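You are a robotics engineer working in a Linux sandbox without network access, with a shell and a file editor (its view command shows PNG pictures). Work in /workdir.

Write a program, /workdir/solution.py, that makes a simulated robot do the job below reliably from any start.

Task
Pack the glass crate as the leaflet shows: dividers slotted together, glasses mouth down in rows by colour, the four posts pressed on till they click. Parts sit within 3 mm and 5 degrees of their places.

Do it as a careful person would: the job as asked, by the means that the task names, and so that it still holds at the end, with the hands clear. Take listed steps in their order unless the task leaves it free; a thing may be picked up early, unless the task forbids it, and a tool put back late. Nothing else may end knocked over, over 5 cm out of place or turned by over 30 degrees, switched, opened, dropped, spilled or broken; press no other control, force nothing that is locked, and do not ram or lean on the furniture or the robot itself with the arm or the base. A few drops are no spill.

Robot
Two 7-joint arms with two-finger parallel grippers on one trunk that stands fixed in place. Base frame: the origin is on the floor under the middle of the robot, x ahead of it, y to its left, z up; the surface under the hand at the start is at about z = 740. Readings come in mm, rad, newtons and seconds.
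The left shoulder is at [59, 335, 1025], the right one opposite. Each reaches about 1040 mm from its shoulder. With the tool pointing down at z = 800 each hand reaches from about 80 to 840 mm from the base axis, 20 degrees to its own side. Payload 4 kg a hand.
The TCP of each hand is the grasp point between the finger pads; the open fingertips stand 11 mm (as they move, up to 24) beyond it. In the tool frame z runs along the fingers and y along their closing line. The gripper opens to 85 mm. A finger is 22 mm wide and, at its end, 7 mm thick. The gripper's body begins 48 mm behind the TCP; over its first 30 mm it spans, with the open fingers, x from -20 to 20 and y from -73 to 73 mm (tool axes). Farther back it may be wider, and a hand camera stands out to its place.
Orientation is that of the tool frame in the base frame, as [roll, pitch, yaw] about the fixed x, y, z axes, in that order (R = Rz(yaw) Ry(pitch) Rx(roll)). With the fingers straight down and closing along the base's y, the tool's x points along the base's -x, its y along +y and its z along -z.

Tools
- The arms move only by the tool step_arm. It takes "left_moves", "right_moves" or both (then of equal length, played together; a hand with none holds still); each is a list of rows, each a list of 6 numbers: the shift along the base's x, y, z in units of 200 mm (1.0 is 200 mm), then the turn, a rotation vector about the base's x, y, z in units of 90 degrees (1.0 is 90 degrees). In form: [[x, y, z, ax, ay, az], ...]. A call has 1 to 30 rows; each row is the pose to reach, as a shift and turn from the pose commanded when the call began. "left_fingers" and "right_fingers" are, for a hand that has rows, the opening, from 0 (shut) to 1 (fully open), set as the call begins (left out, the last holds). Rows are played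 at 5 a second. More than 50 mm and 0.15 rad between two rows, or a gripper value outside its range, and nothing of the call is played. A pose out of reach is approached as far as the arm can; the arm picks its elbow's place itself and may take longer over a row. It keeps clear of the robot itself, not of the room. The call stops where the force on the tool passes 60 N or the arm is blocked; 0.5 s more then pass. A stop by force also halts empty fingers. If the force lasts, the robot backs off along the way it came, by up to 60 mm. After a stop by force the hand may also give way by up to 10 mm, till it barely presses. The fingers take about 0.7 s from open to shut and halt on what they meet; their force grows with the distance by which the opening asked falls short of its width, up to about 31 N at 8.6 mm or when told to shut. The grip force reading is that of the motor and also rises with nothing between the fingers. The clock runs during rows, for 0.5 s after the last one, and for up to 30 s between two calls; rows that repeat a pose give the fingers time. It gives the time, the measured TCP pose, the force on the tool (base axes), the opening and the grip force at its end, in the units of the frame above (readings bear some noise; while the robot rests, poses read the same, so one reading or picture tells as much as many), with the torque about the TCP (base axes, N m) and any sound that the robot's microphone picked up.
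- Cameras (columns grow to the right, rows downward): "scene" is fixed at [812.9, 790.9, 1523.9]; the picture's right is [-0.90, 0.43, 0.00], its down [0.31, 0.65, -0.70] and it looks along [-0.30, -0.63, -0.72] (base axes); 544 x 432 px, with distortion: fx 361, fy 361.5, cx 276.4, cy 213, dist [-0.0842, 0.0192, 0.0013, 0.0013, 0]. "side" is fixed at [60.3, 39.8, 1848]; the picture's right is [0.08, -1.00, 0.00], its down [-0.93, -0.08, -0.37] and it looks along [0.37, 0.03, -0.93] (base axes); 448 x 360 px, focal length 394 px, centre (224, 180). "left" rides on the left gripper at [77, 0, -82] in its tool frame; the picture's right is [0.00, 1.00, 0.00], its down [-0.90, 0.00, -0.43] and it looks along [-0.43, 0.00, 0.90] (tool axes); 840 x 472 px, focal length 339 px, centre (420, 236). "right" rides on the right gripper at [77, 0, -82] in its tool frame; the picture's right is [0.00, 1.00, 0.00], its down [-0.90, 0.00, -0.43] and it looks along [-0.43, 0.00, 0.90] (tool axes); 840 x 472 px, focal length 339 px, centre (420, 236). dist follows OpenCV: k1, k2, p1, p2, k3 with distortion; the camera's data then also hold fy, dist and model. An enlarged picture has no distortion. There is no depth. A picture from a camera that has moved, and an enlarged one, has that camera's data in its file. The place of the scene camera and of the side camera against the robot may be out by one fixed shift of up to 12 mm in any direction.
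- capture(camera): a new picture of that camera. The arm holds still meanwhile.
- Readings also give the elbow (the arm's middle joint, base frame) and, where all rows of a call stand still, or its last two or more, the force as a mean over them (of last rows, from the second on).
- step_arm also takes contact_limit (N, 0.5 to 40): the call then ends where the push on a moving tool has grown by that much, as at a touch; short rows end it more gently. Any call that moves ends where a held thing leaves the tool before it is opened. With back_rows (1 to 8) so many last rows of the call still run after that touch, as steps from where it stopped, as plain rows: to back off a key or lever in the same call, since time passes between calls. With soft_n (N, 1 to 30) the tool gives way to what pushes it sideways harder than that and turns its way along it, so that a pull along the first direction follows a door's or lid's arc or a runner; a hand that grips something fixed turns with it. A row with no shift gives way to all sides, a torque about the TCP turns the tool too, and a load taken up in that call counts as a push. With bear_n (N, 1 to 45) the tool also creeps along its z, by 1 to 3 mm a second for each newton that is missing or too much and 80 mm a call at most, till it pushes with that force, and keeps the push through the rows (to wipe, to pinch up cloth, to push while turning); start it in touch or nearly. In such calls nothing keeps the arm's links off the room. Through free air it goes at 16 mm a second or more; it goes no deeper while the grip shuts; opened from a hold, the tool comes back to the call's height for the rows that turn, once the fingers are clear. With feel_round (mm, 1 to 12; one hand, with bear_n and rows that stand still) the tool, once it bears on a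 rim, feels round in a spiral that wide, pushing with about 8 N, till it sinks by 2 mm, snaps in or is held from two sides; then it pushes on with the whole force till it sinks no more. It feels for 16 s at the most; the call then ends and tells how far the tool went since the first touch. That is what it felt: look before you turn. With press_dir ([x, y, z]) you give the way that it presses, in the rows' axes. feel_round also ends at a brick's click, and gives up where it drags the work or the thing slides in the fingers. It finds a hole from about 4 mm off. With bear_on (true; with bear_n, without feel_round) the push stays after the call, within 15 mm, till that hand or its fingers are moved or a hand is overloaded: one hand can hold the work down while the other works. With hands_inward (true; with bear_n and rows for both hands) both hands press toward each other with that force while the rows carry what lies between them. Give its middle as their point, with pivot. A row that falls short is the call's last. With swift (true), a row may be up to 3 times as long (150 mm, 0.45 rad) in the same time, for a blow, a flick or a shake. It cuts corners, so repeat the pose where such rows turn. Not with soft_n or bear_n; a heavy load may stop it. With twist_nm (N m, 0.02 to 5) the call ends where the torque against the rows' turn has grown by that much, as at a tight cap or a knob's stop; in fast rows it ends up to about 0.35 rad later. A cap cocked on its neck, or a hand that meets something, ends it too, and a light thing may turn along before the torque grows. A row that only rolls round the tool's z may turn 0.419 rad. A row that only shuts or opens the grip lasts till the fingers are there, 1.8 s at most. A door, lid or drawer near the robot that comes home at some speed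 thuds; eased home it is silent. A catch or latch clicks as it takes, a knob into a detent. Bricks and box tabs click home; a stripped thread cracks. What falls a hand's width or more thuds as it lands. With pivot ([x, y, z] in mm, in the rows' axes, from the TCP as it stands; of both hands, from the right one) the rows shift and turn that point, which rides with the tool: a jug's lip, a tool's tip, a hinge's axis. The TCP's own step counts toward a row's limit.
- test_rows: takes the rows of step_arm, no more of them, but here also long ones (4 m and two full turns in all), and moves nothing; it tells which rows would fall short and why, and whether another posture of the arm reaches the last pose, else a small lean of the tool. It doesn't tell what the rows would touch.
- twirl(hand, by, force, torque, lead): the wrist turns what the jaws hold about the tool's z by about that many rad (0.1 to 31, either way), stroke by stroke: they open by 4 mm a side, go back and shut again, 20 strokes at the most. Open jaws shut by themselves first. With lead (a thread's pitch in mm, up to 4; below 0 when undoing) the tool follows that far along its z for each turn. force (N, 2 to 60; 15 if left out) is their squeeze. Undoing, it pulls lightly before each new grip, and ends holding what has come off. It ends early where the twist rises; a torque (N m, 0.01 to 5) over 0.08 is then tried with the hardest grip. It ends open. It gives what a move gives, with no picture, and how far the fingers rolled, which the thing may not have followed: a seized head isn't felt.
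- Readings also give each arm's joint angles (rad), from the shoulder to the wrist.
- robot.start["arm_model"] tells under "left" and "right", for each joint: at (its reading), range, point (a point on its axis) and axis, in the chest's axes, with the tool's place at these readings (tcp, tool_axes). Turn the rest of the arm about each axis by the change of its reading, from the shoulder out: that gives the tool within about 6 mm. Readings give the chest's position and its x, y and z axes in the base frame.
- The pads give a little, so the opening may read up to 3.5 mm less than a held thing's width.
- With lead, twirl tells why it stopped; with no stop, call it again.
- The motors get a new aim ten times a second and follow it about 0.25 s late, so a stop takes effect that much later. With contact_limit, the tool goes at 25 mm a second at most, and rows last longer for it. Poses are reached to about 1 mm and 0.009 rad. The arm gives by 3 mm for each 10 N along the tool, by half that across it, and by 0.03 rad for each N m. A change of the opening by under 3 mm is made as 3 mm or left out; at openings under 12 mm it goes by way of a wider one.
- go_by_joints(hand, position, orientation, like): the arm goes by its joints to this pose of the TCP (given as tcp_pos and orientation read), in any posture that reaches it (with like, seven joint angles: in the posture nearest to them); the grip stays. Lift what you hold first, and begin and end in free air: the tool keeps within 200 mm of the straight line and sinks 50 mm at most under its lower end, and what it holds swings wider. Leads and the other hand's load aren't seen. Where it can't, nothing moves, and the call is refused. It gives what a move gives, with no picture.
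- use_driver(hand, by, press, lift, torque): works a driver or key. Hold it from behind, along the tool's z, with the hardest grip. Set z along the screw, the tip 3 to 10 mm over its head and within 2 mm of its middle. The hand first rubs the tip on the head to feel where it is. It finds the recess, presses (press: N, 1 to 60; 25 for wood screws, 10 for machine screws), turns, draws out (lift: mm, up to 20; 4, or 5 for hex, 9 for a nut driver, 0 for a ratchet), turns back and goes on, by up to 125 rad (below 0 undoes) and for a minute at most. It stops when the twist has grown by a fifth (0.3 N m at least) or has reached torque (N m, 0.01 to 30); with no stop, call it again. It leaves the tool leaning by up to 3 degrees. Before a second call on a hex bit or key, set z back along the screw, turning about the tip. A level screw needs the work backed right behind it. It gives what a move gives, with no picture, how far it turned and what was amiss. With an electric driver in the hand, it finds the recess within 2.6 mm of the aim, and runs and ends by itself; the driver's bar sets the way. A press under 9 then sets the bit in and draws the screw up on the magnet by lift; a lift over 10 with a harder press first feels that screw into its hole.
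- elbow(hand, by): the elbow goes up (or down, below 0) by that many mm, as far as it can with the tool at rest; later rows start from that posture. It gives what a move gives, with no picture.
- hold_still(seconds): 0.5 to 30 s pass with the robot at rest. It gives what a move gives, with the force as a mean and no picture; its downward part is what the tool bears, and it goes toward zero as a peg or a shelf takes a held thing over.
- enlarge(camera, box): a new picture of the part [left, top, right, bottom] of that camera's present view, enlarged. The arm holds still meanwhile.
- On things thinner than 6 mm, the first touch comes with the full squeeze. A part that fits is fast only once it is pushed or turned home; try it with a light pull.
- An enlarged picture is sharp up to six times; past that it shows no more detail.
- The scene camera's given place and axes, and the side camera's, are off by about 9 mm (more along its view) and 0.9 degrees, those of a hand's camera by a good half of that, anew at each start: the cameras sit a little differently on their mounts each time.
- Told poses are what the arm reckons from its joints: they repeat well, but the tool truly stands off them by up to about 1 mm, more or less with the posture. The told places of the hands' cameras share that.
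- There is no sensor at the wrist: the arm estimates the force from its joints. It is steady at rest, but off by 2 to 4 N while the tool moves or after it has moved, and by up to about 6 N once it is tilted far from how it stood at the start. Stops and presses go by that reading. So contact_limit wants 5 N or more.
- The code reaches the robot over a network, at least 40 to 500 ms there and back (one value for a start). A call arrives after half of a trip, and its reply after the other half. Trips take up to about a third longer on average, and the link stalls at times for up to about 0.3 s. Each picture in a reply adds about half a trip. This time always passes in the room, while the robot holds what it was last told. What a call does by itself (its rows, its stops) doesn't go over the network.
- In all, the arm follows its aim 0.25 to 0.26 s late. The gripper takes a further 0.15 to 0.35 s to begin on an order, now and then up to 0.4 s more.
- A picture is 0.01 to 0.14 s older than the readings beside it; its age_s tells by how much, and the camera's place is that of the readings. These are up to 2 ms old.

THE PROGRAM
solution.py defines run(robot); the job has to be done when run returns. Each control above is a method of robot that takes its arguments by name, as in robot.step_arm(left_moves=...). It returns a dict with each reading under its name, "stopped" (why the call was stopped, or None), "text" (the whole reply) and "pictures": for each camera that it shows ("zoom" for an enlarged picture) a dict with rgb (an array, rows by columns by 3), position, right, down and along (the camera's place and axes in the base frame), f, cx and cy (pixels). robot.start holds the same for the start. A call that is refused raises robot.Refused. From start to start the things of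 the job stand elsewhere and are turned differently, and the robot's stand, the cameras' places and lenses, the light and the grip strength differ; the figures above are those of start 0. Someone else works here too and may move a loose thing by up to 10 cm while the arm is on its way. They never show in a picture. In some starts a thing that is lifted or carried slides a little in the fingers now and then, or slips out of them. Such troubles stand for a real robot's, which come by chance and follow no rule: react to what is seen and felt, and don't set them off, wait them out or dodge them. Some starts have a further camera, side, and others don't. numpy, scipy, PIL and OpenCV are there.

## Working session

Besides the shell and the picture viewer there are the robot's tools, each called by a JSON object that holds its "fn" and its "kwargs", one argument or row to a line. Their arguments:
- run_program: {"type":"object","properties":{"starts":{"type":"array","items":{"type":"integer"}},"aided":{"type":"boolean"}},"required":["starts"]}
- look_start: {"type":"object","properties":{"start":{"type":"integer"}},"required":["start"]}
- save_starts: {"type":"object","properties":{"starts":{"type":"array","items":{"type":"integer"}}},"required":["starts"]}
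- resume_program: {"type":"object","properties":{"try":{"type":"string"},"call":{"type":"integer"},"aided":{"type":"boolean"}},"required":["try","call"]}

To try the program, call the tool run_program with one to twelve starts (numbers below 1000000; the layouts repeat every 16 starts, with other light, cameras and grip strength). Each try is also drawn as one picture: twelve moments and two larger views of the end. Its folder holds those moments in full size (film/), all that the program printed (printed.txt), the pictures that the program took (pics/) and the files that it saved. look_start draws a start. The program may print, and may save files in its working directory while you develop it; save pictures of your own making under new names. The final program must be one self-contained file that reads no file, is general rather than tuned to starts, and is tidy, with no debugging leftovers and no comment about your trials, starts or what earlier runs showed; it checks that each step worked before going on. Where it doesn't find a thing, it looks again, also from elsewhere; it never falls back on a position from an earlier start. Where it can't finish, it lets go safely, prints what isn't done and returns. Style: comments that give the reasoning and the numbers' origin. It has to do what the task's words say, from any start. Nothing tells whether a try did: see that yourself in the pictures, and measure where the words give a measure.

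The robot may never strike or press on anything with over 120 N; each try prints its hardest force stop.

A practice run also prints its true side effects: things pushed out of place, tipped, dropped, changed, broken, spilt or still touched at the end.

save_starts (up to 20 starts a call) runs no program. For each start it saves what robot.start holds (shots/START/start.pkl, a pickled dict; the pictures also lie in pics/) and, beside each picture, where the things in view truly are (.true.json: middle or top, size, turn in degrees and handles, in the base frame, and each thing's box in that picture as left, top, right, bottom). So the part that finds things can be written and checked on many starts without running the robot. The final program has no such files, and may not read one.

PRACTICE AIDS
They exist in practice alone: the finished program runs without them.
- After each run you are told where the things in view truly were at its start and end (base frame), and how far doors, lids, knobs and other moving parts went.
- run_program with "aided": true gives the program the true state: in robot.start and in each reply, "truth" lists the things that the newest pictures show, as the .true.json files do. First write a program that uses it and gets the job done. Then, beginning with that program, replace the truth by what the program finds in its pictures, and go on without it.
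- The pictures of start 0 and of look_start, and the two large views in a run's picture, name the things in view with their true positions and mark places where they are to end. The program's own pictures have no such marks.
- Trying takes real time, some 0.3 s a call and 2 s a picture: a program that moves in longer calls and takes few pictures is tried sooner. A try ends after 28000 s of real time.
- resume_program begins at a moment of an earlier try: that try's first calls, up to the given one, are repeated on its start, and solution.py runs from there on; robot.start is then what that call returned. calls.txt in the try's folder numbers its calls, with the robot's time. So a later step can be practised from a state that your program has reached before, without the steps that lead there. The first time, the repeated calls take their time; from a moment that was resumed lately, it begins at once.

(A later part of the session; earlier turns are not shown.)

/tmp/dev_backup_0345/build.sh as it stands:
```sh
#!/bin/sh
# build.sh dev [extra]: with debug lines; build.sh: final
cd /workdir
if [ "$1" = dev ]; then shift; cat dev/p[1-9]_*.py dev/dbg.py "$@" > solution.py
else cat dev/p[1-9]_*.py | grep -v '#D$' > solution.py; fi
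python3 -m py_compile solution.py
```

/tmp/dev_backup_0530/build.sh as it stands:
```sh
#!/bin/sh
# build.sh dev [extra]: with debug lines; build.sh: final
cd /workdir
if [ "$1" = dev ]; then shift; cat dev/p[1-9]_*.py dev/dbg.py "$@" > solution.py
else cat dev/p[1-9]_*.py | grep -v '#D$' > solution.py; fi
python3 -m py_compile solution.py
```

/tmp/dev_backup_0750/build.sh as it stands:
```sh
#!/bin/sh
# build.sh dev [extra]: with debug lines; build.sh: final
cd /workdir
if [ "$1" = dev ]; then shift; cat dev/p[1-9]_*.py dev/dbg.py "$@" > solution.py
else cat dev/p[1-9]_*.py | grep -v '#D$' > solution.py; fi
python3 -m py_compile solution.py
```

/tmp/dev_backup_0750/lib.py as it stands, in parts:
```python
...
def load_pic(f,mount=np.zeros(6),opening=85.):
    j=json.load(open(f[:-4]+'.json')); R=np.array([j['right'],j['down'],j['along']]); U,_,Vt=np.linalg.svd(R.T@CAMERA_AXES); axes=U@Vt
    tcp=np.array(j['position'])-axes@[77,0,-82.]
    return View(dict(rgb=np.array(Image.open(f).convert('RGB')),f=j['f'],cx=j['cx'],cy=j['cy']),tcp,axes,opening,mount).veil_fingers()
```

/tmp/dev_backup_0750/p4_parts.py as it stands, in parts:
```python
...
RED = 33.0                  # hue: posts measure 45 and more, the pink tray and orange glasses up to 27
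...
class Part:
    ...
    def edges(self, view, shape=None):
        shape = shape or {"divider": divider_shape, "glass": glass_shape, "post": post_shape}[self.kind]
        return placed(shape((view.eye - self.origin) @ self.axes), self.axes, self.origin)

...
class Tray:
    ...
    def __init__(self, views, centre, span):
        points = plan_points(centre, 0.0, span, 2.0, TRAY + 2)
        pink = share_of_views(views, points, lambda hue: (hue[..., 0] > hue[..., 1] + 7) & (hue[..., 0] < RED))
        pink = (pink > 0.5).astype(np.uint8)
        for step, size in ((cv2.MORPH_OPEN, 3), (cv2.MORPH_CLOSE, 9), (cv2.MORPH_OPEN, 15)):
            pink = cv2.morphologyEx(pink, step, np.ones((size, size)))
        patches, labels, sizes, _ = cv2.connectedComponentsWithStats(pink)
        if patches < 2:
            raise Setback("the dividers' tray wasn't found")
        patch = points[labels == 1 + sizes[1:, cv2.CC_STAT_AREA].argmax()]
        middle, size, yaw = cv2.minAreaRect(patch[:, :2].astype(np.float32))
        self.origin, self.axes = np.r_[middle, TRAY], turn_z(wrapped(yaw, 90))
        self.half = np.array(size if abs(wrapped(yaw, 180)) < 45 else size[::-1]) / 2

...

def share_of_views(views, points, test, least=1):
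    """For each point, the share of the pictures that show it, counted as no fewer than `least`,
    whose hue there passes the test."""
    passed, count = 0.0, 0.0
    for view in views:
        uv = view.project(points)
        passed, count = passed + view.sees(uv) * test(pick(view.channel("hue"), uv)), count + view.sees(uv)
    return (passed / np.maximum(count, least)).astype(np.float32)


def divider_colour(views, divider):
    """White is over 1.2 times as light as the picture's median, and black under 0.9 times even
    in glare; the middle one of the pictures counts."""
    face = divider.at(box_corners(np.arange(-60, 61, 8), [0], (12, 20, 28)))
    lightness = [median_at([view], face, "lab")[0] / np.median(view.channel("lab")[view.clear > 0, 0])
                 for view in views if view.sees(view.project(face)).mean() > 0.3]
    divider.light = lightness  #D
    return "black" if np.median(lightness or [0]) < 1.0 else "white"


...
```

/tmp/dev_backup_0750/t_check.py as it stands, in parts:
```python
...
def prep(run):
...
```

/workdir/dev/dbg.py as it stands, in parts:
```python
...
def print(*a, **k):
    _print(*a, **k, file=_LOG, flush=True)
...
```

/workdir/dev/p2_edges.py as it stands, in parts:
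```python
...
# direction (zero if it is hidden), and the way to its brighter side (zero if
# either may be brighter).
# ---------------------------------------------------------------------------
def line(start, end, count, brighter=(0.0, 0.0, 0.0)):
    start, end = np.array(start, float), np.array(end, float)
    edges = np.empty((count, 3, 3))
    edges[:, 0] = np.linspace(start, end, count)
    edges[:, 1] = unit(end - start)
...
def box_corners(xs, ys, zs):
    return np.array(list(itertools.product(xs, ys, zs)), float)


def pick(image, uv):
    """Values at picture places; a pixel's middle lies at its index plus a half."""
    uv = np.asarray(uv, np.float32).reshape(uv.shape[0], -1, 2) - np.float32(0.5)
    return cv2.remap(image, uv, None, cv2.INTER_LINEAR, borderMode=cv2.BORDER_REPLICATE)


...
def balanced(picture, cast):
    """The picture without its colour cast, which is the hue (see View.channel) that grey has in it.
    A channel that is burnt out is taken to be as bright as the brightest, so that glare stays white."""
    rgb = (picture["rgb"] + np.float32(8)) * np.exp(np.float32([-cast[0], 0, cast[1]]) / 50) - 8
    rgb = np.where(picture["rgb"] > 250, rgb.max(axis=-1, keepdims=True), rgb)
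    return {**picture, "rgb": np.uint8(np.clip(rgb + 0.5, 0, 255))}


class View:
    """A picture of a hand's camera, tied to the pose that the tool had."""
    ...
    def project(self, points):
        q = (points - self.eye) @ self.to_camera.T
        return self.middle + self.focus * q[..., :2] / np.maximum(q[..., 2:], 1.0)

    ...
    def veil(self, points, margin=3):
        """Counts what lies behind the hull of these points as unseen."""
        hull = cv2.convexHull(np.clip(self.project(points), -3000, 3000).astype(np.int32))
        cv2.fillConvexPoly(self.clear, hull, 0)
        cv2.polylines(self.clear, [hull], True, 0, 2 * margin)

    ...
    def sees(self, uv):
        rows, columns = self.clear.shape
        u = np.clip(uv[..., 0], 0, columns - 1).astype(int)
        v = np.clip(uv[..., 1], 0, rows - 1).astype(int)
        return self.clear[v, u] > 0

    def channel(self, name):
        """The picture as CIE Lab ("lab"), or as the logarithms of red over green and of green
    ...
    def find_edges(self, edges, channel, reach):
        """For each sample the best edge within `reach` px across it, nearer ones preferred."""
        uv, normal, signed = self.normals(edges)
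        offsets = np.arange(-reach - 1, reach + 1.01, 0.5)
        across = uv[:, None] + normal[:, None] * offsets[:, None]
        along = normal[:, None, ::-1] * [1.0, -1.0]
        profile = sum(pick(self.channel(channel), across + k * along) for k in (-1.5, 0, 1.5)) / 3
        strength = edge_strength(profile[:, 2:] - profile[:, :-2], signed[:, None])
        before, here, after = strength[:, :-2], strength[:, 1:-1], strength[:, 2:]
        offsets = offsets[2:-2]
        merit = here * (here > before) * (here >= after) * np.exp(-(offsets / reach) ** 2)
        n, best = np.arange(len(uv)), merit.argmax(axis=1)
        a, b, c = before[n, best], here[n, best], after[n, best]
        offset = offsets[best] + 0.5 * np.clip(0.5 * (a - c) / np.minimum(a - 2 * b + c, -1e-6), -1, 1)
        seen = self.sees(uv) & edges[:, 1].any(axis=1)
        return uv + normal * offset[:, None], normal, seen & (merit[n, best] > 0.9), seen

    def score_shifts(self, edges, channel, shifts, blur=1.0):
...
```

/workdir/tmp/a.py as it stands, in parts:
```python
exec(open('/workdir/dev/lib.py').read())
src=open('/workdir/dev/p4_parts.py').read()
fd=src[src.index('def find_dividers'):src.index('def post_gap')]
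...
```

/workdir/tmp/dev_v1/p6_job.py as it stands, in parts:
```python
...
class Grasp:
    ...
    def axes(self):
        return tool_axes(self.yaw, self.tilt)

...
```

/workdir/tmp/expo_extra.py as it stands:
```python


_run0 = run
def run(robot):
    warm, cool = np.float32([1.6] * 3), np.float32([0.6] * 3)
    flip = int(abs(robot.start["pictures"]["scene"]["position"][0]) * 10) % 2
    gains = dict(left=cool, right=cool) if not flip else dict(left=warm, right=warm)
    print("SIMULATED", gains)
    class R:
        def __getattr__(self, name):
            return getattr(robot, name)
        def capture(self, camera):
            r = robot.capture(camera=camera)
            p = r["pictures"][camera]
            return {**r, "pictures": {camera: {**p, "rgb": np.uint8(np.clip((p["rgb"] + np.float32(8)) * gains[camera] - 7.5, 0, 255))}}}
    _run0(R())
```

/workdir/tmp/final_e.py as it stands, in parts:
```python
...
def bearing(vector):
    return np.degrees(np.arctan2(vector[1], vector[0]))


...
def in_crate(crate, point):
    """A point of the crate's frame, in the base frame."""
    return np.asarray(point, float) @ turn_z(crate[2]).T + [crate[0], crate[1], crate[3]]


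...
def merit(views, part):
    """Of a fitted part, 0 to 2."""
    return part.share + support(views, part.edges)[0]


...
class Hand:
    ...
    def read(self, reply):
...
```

```bash
cd /workdir && cp -r dev /tmp/dev_backup_0955 && python3 - <<'E'
import re
p='/workdir/dev/p2_edges.py'; s=open(p).read()
s=s.replace('''# either may be brighter).
# ---------------------------------------------------------------------------
def line(''','''# either may be brighter).
# ---------------------------------------------------------------------------
BURNT = 250                 # above this a colour is at the camera's limit of 255, but for the grain


def line(''')
s=s.replace('picture["rgb"] > 250, rgb.max','picture["rgb"] > BURNT, rgb.max')
s=s.replace('''        """For each sample the best edge within `reach` px across it, nearer ones preferred."""
''','''        """For each sample the best edge within `reach` px across it, nearer ones preferred: its place
        and normal, whether there is one, and whether one could show, which it can't in burnt-out white."""
''')
s=s.replace('''        seen = self.sees(uv) & edges[:, 1].any(axis=1)
        return uv + normal * offset[:, None], normal, seen & (merit[n, best] > 0.9), seen
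''','''        seen, good = self.sees(uv) & edges[:, 1].any(axis=1), merit[n, best] > 0.9
        burnt = (pick(self.rgb, uv)[:, 0] > BURNT).all(axis=1)
        return uv + normal * offset[:, None], normal, seen & good, seen & (good | ~burnt)
''')
open(p,'w').write(s)
p='/workdir/dev/p4_parts.py'; s=open(p).read()
s=s.replace('''        pink = share_of_views(views, points, lambda hue: (hue[..., 0] > hue[..., 1] + 7) & (hue[..., 0] < RED))
''','''        pink = share_of_views(views, points, lambda hue: (hue[..., 0] > hue[..., 1] + 7) & (hue[..., 0] < RED),
                              lenient=True)
''')
old=s[s.index('def share_of_views'):s.index('def divider_colour')]
new='''def share_of_views(views, points, test, least=1, lenient=False):
    """For each point, the share of the pictures that show it, counted as no fewer than `least`,
    whose hue there passes the test. If `lenient`, one whose red is burnt out doesn't count against it."""
    passed, count = 0.0, 0.0
    for view in views:
        uv = view.project(points)
        passes, burnt = test(pick(view.channel("hue"), uv)), pick(view.rgb, uv)[..., 0] > BURNT
        counts = view.sees(uv) & (passes | ~(burnt & lenient))
        passed, count = passed + counts * passes, count + counts
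    return (passed / np.maximum(count, least)).astype(np.float32)


'''
s=s.replace(old,new); open(p,'w').write(s)
E
grep -n "find_edges\|share_of_views" dev/p[1-9]*.py
cat > dev/t_burn.py <<'E'
import sys
__name__='x'
exec(open('/workdir/dev/t_check.py').read())
old={}
exec(''.join(open(f'/tmp/dev_backup_0955/{p}.py').read() for p in _parts),old)
EYES=np.array([(500,130,1080),(400,340,1080),(580,340,1080),(500,560,1080)],float)
for run in sorted(glob.glob('/workdir/runs/02[45689]_start*'))[int(sys.argv[1])::2]:
    try: M,crate,sh=prep(run)
    except Exception as e: print(run,'prep',e); continue
    fs=sorted(glob.glob(run+'/pics/*_left.png'))[6:13]
    vs=[v for v in (load_pic(f,M['left']) for f in fs) if np.linalg.norm(EYES-v.eye,axis=1).min()<20][:4]
    if len(vs)<4: print(run,'views',len(vs)); continue
    res=[]
    for g,fe in ((old,old['View'].find_edges),(globals(),NEW if 'NEW' in globals() else View.find_edges)):
        NEW=globals().get('NEW',View.find_edges); View.find_edges=fe
        for v in vs: v.veil(in_crate(crate, box_corners((-116, 116), (-116, 116), (0, 50))))
        t=g['Tray'](vs,(450.,350.),330.)
        ds=g['find_dividers'](vs,t.origin,190,bearing(t.axes[:,1])+np.arange(-4.,4.1),t.floor_at)
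        ds.sort(key=lambda d:d.origin[0])
        res.append('%3.0f %3.0f '%tuple(t.half)+' '.join('%s%.0f'%(d.colour[0],100*d.share) for d in ds))
    clip=np.mean([(v.rgb>250).all(-1).mean() for v in vs])
    print(run[14:],'%.2f'%clip,res[0],'|',res[1] if res[0]!=res[1] else '=',flush=True)
E
(OMP_NUM_THREADS=1 python3 dev/t_burn.py 0 > tmp/b3a.txt 2>&1 &) ; OMP_NUM_THREADS=1 timeout 560 python3 dev/t_burn.py 1 > tmp/b3b.txt 2>&1; sleep 15; cat tmp/b3a.txt tmp/b3b.txt
```

```text
dev/p2_edges.py:140:    def find_edges(self, edges, channel, reach):
dev/p2_edges.py:196:            found, normal, good, seen = view.find_edges(model(x, view), channel, reach)
dev/p4_parts.py:256:        pink = share_of_views(views, points, lambda hue: (hue[..., 0] > hue[..., 1] + 7) & (hue[..., 0] < RED),
dev/p4_parts.py:286:def share_of_views(views, points, test, least=1, lenient=False):
dev/p4_parts.py:388:    red = cv2.blur(share_of_views(views, points, lambda hue: hue[..., 0] > RED), (7, 7)) > 0.28
dev/p5_strays.py:50:        layers.append(share_of_views(views, points, lambda hue: has_colour(hue, colour), 2) > 0.7)
024_start108 0.00 160 134 w91 w84 b87 b90 | =
024_start126 0.00 160 136 w69 w72 b85 b82 | 161 136 w71 w71 b84 b83
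024_start80 0.00 160 134 w78 w85 b96 b89 | =
024_start83 0.01 160 136 w75 w89 b89 b93 | 160 136 w87 w92 b89 b93
024_start86 0.00 160 134 w86 w92 b96 b89 | =
024_start89 0.00 160 135 w81 w82 b85 b85 | =
025_start200 0.01 159 135 w97 w91 b92 b88 | =
025_start202 0.00 160 135 w88 w94 b92 b91 | =
025_start204 0.01 161 135 w88 w87 b96 b95 | 161 135 w91 w88 b96 b95
025_start206 0.00 161 136 w88 w87 b81 b91 | =
025_start208 0.00 159 135 w90 w95 b95 b94 | =
025_start210 0.00 160 136 w96 w96 b93 b86 | =
026_start212 0.00 159 136 w89 w82 b91 b86 | =
026_start214 0.00 159 134 w81 w92 b98 b92 | =
026_start216 0.00 159 135 w87 w78 b83 b84 | =
026_start218 0.00 160 135 w78 w85 b90 b96 | =
026_start220 0.00 160 135 w95 w91 b97 b96 | =
026_start222 0.00 160 135 w89 w83 b88 b94 | =
028_start224 0.01 160 135 w83 w85 b88 b88 | 160 135 w84 w85 b88 b88
028_start226 0.00 161 136 w91 w87 b93 b83 | =
028_start228 0.01 159 135 w89 w83 b86 b81 | 159 135 w89 w85 b86 b81
028_start230 0.00 159 135 w86 w95 b96 b94 | =
028_start232 0.00 159 135 w81 w90 b78 b78 | =
028_start234 0.00 160 135 w86 w84 b90 b95 | =
029_start1001 0.00 159 135 w88 w93 b87 b92 | =
029_start235 0.00 158 134 w82 w87 b92 b85 | 158 134 w92 w93 b92 b85
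029_start237 0.00 160 135 w95 w92 b93 b91 | =
029_start3003 0.00 159 135 w91 w96 b95 b95 | =
029_start5005 0.00 162 135 w70 w81 b88 b88 | 162 135 w75 w83 b88 b88
029_start7007 0.02 159 134 w81 w88 b90 b86 | 159 134 w82 w88 b90 b86
024_start124 0.00 160 134 w84 w83 b94 b95 | =
024_start142 0.00 161 135 w89 w91 b92 b93 | =
024_start82 0.00 160 135 w79 w93 b86 b84 | =
024_start85 0.00 160 135 w93 w95 b92 b93 | =
024_start88 0.00 160 136 w93 w80 b90 b84 | =
024_start90 0.00 160 135 w80 w87 b89 b92 | =
025_start201 0.01 160 135 w80 w84 b77 b81 | 160 135 w81 w84 b77 b81
025_start203 0.00 159 135 w92 w88 b93 b82 | =
025_start205 0.00 160 136 w81 w92 b92 b65 | 160 136 w82 w92 b92 b65
025_start207 0.00 160 135 w80 w89 b96 b91 | 160 135 w84 w90 b96 b91
025_start209 0.00 160 135 w74 w68 b69 b60 | =
025_start211 0.00 159 136 w82 w95 b94 b94 | =
026_start213 0.00 160 135 w91 w93 b84 b89 | =
026_start215 0.00 159 135 w94 w90 b91 b88 | 159 135 w95 w90 b91 b88
026_start217 0.00 160 136 w79 w84 b88 b85 | 160 136 w80 w84 b88 b85
026_start219 0.00 160 135 w95 w96 b97 b91 | =
026_start221 0.00 166 134 w71 w88 b74 b49 | =
026_start223 0.01 160 134 w87 w86 b97 b93 | 160 134 w87 w87 b97 b93
028_start225 0.00 160 135 w81 w83 b90 b78 | =
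028_start227 0.00 160 136 w78 w89 b88 b88 | 160 136 w80 w90 b88 b88
028_start229 0.00 159 135 w90 w91 b96 b96 | =
028_start231 0.00 158 133 w95 w72 b84 b90 | =
028_start233 0.00 160 135 w91 w90 b93 b87 | 160 135 w92 w90 b93 b87
028_start238 0.00 160 136 w91 w89 b92 b93 | =
029_start2002 0.00 159 135 w94 w83 b89 b91 | 159 135 w93 w83 b89 b89
029_start236 0.01 161 135 w83 w84 b93 b94 | 161 135 w84 w84 b93 b94
029_start239 0.00 160 134 w75 w71 b87 b84 | 160 134 w77 w72 b87 b84
029_start4004 0.00 160 136 w89 w82 b93 b85 | =
029_start6006 0.00 159 134 w84 w89 b91 b95 | =
029_start8008 0.00 131 219  | 131 264 
```

```bash
cd /workdir && sh dev/build.sh dev && python3 dev/mock.py 3 0 >/dev/null 2>&1; tail -2 tmp/mock/log.txt; sh dev/build.sh dev tmp/expo_extra.py
```

```text
inspect blue glass [0. 0. 0.] [([0.0, 0.0], 0.9), ([0.0, 0.0], 0.9)]
The crate is packed.
```

{"fn": "run_program", "kwargs": {
  "starts": [22022,13013,25025,27027],
  "aided": true
}}

```text
start 22022: the program ran to its end; ended at 1156 s after 608 calls; force stops 0; side effects: none; picture: runs/033_start22022/film.png
truly, at the start (base frame, mm): glass crate middle [435.0, -60.0, 768.0], turned -93.0 degrees; white divider middle [451.0, 294.0, 766.0], turned -90.0 degrees; black divider middle [561.0, 294.0, 766.0], turned -90.0 degrees; white divider middle [396.0, 295.0, 766.0], turned -90.0 degrees; black divider middle [506.0, 294.0, 766.0], turned -90.0 degrees; green glass middle [323.0, -246.0, 781.0], turned 69.0 degrees; green glass middle [435.0, -438.0, 781.0], turned -96.0 degrees; green glass middle [567.0, -355.0, 781.0], turned -167.0 degrees; orange glass middle [357.0, -432.0, 781.0], turned 160.0 degrees; orange glass middle [455.0, -277.0, 781.0], turned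 179.0 degrees; orange glass middle [552.0, -273.0, 781.0], turned -96.0 degrees; blue glass middle [344.0, -341.0, 781.0], turned -96.0 degrees; blue glass middle [467.0, -360.0, 781.0], turned -97.0 degrees; blue glass middle [549.0, -438.0, 781.0], turned -86.0 degrees; stacking post middle [347.0, 410.0, 759.0], turned -99.0 degrees; stacking post middle [327.0, 325.0, 768.0], turned -90.0 degrees
truly, at the end (base frame, mm): glass crate middle [435.0, -60.0, 768.0], turned -93.0 degrees; white divider middle [438.0, -29.0, 765.0], turned -3.0 degrees; black divider middle [468.0, -63.0, 765.0], turned -93.0 degrees; white divider middle [434.0, -93.0, 765.0], turned -3.0 degrees; black divider middle [404.0, -59.0, 765.0], turned -93.0 degrees; green glass middle [495.0, -128.0, 780.0], turned -114.0 degrees; green glass middle [499.0, -64.0, 780.0], turned -51.0 degrees; green glass middle [503.0, 0.0, 780.0], turned -140.0 degrees; orange glass middle [432.0, -126.0, 780.0], turned 11.0 degrees; orange glass middle [439.0, 3.0, 780.0], turned -140.0 degrees; orange glass middle [436.0, -60.0, 780.0], turned -54.0 degrees; blue glass middle [369.0, -121.0, 780.0], turned 141.0 degrees; blue glass middle [371.0, -57.0, 780.0], turned -71.0 degrees; blue glass middle [375.0, 7.0, 780.0], turned -30.0 degrees; stacking post middle [347.0, 410.0, 759.0], turned -99.0 degrees; stacking post middle [335.0, 51.0, 808.0], turned 177.0 degrees

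start 13013: the program ran to its end; ended at 1419 s after 638 calls; force stops 0; side effects: none; picture: runs/033_start13013/film.png
truly, at the start (base frame, mm): glass crate middle [417.0, 114.0, 768.0], turned -85.0 degrees; white divider middle [455.0, 414.0, 766.0], turned -91.0 degrees; black divider middle [565.0, 412.0, 766.0], turned -91.0 degrees; white divider middle [400.0, 415.0, 766.0], turned -91.0 degrees; black divider middle [510.0, 413.0, 766.0], turned -91.0 degrees; green glass middle [329.0, -84.0, 781.0], turned -139.0 degrees; green glass middle [439.0, -281.0, 781.0], turned -96.0 degrees; green glass middle [547.0, -203.0, 781.0], turned -96.0 degrees; orange glass middle [339.0, -271.0, 781.0], turned -96.0 degrees; orange glass middle [456.0, -106.0, 781.0], turned -96.0 degrees; orange glass middle [556.0, -116.0, 781.0], turned -96.0 degrees; blue glass middle [348.0, -183.0, 781.0], turned -96.0 degrees; blue glass middle [418.0, -185.0, 781.0], turned 176.0 degrees; blue glass middle [538.0, -291.0, 781.0], turned -96.0 degrees; stacking post middle [394.0, 575.0, 751.0], turned 73.0 degrees; stacking post middle [331.0, 446.0, 768.0], turned -91.0 degrees
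truly, at the end (base frame, mm): glass crate middle [417.0, 114.0, 768.0], turned -85.0 degrees; white divider middle [414.0, 146.0, 765.0], turned -175.0 degrees; black divider middle [449.0, 117.0, 765.0], turned 95.0 degrees; white divider middle [420.0, 82.0, 765.0], turned -175.0 degrees; black divider middle [385.0, 111.0, 765.0], turned 95.0 degrees; green glass middle [487.0, 57.0, 780.0], turned -104.0 degrees; green glass middle [480.0, 120.0, 780.0], turned -60.0 degrees; green glass middle [475.0, 184.0, 780.0], turned -90.0 degrees; orange glass middle [423.0, 50.0, 780.0], turned -151.0 degrees; orange glass middle [411.0, 177.0, 780.0], turned -58.0 degrees; orange glass middle [416.0, 113.0, 780.0], turned -75.0 degrees; blue glass middle [358.0, 44.0, 780.0], turned 30.0 degrees; blue glass middle [353.0, 107.0, 780.0], turned -178.0 degrees; blue glass middle [347.0, 171.0, 780.0], turned -46.0 degrees; stacking post middle [512.0, 229.0, 808.0], turned 159.0 degrees; stacking post middle [301.0, 209.0, 808.0], turned -145.0 degrees

start 25025: the program ran to its end; ended at 938 s after 486 calls; force stops 0; side effects: none; picture: runs/033_start25025/film.png
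truly, at the start (base frame, mm): glass crate middle [413.0, -106.0, 768.0], turned -91.0 degrees; white divider middle [418.0, 232.0, 766.0], turned -83.0 degrees; black divider middle [527.0, 246.0, 766.0], turned -83.0 degrees; white divider middle [364.0, 225.0, 766.0], turned -83.0 degrees; black divider middle [473.0, 239.0, 766.0], turned -83.0 degrees; green glass middle [263.0, -292.0, 781.0], turned -90.0 degrees; green glass middle [363.0, -469.0, 781.0], turned -90.0 degrees; green glass middle [492.0, -382.0, 781.0], turned -5.0 degrees; orange glass middle [263.0, -468.0, 781.0], turned -90.0 degrees; orange glass middle [379.0, -277.0, 781.0], turned 106.0 degrees; orange glass middle [589.0, -272.0, 773.0], turned 3.0 degrees; blue glass middle [263.0, -380.0, 781.0], turned -90.0 degrees; blue glass middle [363.0, -381.0, 781.0], turned -90.0 degrees; blue glass middle [463.0, -469.0, 781.0], turned -90.0 degrees; stacking post middle [316.0, 333.0, 759.0], turned -112.0 degrees; stacking post middle [266.0, 278.0, 759.0], turned 98.0 degrees
truly, at the end (base frame, mm): glass crate middle [413.0, -106.0, 768.0], turned -91.0 degrees; white divider middle [414.0, -74.0, 765.0], turned -1.0 degrees; black divider middle [445.0, -107.0, 765.0], turned -91.0 degrees; white divider middle [413.0, -138.0, 765.0], turned -1.0 degrees; black divider middle [381.0, -106.0, 765.0], turned -91.0 degrees; green glass middle [477.0, -170.0, 780.0], turned -32.0 degrees; green glass middle [477.0, -107.0, 780.0], turned 43.0 degrees; green glass middle [478.0, -43.0, 780.0], turned 39.0 degrees; orange glass middle [412.0, -169.0, 780.0], turned 119.0 degrees; orange glass middle [413.0, -106.0, 780.0], turned -120.0 degrees; orange glass middle [413.0, -41.0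, 780.0], turned 62.0 degrees; blue glass middle [348.0, -169.0, 780.0], turned 0.0 degrees; blue glass middle [350.0, -105.0, 780.0], turned 89.0 degrees; blue glass middle [350.0, -40.0, 780.0], turned -31.0 degrees; stacking post middle [306.0, -210.0, 808.0], turned 56.0 degrees; stacking post middle [309.0, 2.0, 808.0], turned -117.0 degrees

start 27027: the program ran to its end; ended at 1189 s after 554 calls; force stops 0; side effects: none; picture: runs/033_start27027/film.png
truly, at the start (base frame, mm): glass crate middle [517.0, 10.0, 768.0], turned -89.0 degrees; white divider middle [550.0, 339.0, 766.0], turned -95.0 degrees; black divider middle [660.0, 330.0, 766.0], turned -95.0 degrees; white divider middle [496.0, 344.0, 766.0], turned -95.0 degrees; black divider middle [605.0, 335.0, 766.0], turned -95.0 degrees; green glass middle [428.0, -208.0, 781.0], turned -88.0 degrees; green glass middle [533.0, -381.0, 781.0], turned -88.0 degrees; green glass middle [748.0, -127.0, 773.0], turned -103.0 degrees; orange glass middle [433.0, -384.0, 781.0], turned -88.0 degrees; orange glass middle [528.0, -205.0, 781.0], turned -88.0 degrees; orange glass middle [628.0, -202.0, 781.0], turned -88.0 degrees; blue glass middle [419.0, -303.0, 781.0], turned 54.0 degrees; blue glass middle [530.0, -293.0, 781.0], turned -88.0 degrees; blue glass middle [660.0, -347.0, 781.0], turned 56.0 degrees; stacking post middle [407.0, 445.0, 759.0], turned -70.0 degrees; stacking post middle [439.0, 356.0, 759.0], turned 6.0 degrees
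truly, at the end (base frame, mm): glass crate middle [517.0, 10.0, 768.0], turned -89.0 degrees; white divider middle [517.0, -22.0, 765.0], turned -180.0 degrees; black divider middle [549.0, 10.0, 765.0], turned 90.0 degrees; white divider middle [517.0, 42.0, 765.0], turned -180.0 degrees; black divider middle [485.0, 9.0, 765.0], turned 90.0 degrees; green glass middle [581.0, 10.0, 780.0], turned -73.0 degrees; green glass middle [580.0, 75.0, 780.0], turned -73.0 degrees; green glass middle [582.0, -54.0, 780.0], turned -58.0 degrees; orange glass middle [517.0, -55.0, 780.0], turned -13.0 degrees; orange glass middle [517.0, 73.0, 780.0], turned 17.0 degrees; orange glass middle [516.0, 9.0, 780.0], turned -58.0 degrees; blue glass middle [454.0, -55.0, 780.0], turned 80.0 degrees; blue glass middle [452.0, 10.0, 780.0], turned -118.0 degrees; blue glass middle [452.0, 74.0, 780.0], turned 102.0 degrees; stacking post middle [622.0, 117.0, 808.0], turned 64.0 degrees; stacking post middle [410.0, 115.0, 808.0], turned 94.0 degrees
```

```bash
cd /workdir; for r in runs/033_*; do echo == $r; grep -v "^ \|^lines\|^chose\|^inspect" $r/log.txt | grep -v "mount\|cast\|labels\|find_crate" | cut -c1-150 | tail -22; done
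```

```text
== runs/033_start13013
SIMULATED {'left': array([1.6, 1.6, 1.6], dtype=float32), 'right': array([1.6, 1.6, 1.6], dtype=float32)}
outlook divider [450. 350.] 4 missing []
Setback: the white divider isn't where it was.
outlook divider [450. 350.] 3 missing []
Setback: the white divider isn't where it was.
outlook divider [450. 350.] 3 missing []
outlook glass [ 570. -230.] 9 missing []
Setback: the fingers didn't close on the orange glass.
outlook glass [ 570. -230.] 6 missing []
outlook post [450. 350.] 4 missing ['red']
The crate is packed.
== runs/033_start22022
outlook post [450. 350.] 0 missing ['red']
outlook post [436. -60.] 0 missing ['red']
outlook post [ 570. -230.] 0 missing ['red']
Setback: no red post was found that can be taken.
outlook post [450. 350.] 0 missing ['red']
outlook post [436. -60.] 0 missing ['red']
outlook post [ 570. -230.] 0 missing ['red']
Setback: no red post was found that can be taken.
outlook post [450. 350.] 0 missing ['red']
outlook post [436. -60.] 0 missing ['red']
outlook post [ 570. -230.] 0 missing ['red']
Setback: no red post was found that can be taken.
outlook post [450. 350.] 0 missing ['red']
outlook post [436. -60.] 0 missing ['red']
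outlook post [ 570. -230.] 0 missing ['red']
Setback: no red post was found that can be taken.
outlook post [450. 350.] 0 missing ['red']
outlook post [436. -60.] 0 missing ['red']
outlook post [ 570. -230.] 0 missing ['red']
Setback: no red post was found that can be taken.
Giving up: a step failed 6 times over.
Not done: red post not packed, red post not packed.
== runs/033_start25025
SIMULATED {'left': array([1.6, 1.6, 1.6], dtype=float32), 'right': array([1.6, 1.6, 1.6], dtype=float32)}
outlook divider [450. 350.] 4 missing []
outlook glass [ 570. -230.] 8 missing ['green']
unwinding right [-1.686, 0.511, -1.3, 2.189, 0.44, 0.965, 1.948]
outlook post [450. 350.] 4 missing []
The crate is packed.
== runs/033_start27027
SIMULATED {'left': array([1.6, 1.6, 1.6], dtype=float32), 'right': array([1.6, 1.6, 1.6], dtype=float32)}
outlook divider [450. 350.] 4 missing []
outlook glass [ 570. -230.] 10 missing []
Setback: the fingers didn't close on the blue glass.
outlook glass [ 570. -230.] 2 missing []
outlook post [450. 350.] 4 missing []
unwinding left [-0.323, 0.412, 0.044, 2.206, -1.525, 0.525, -0.878]
The crate is packed.
```

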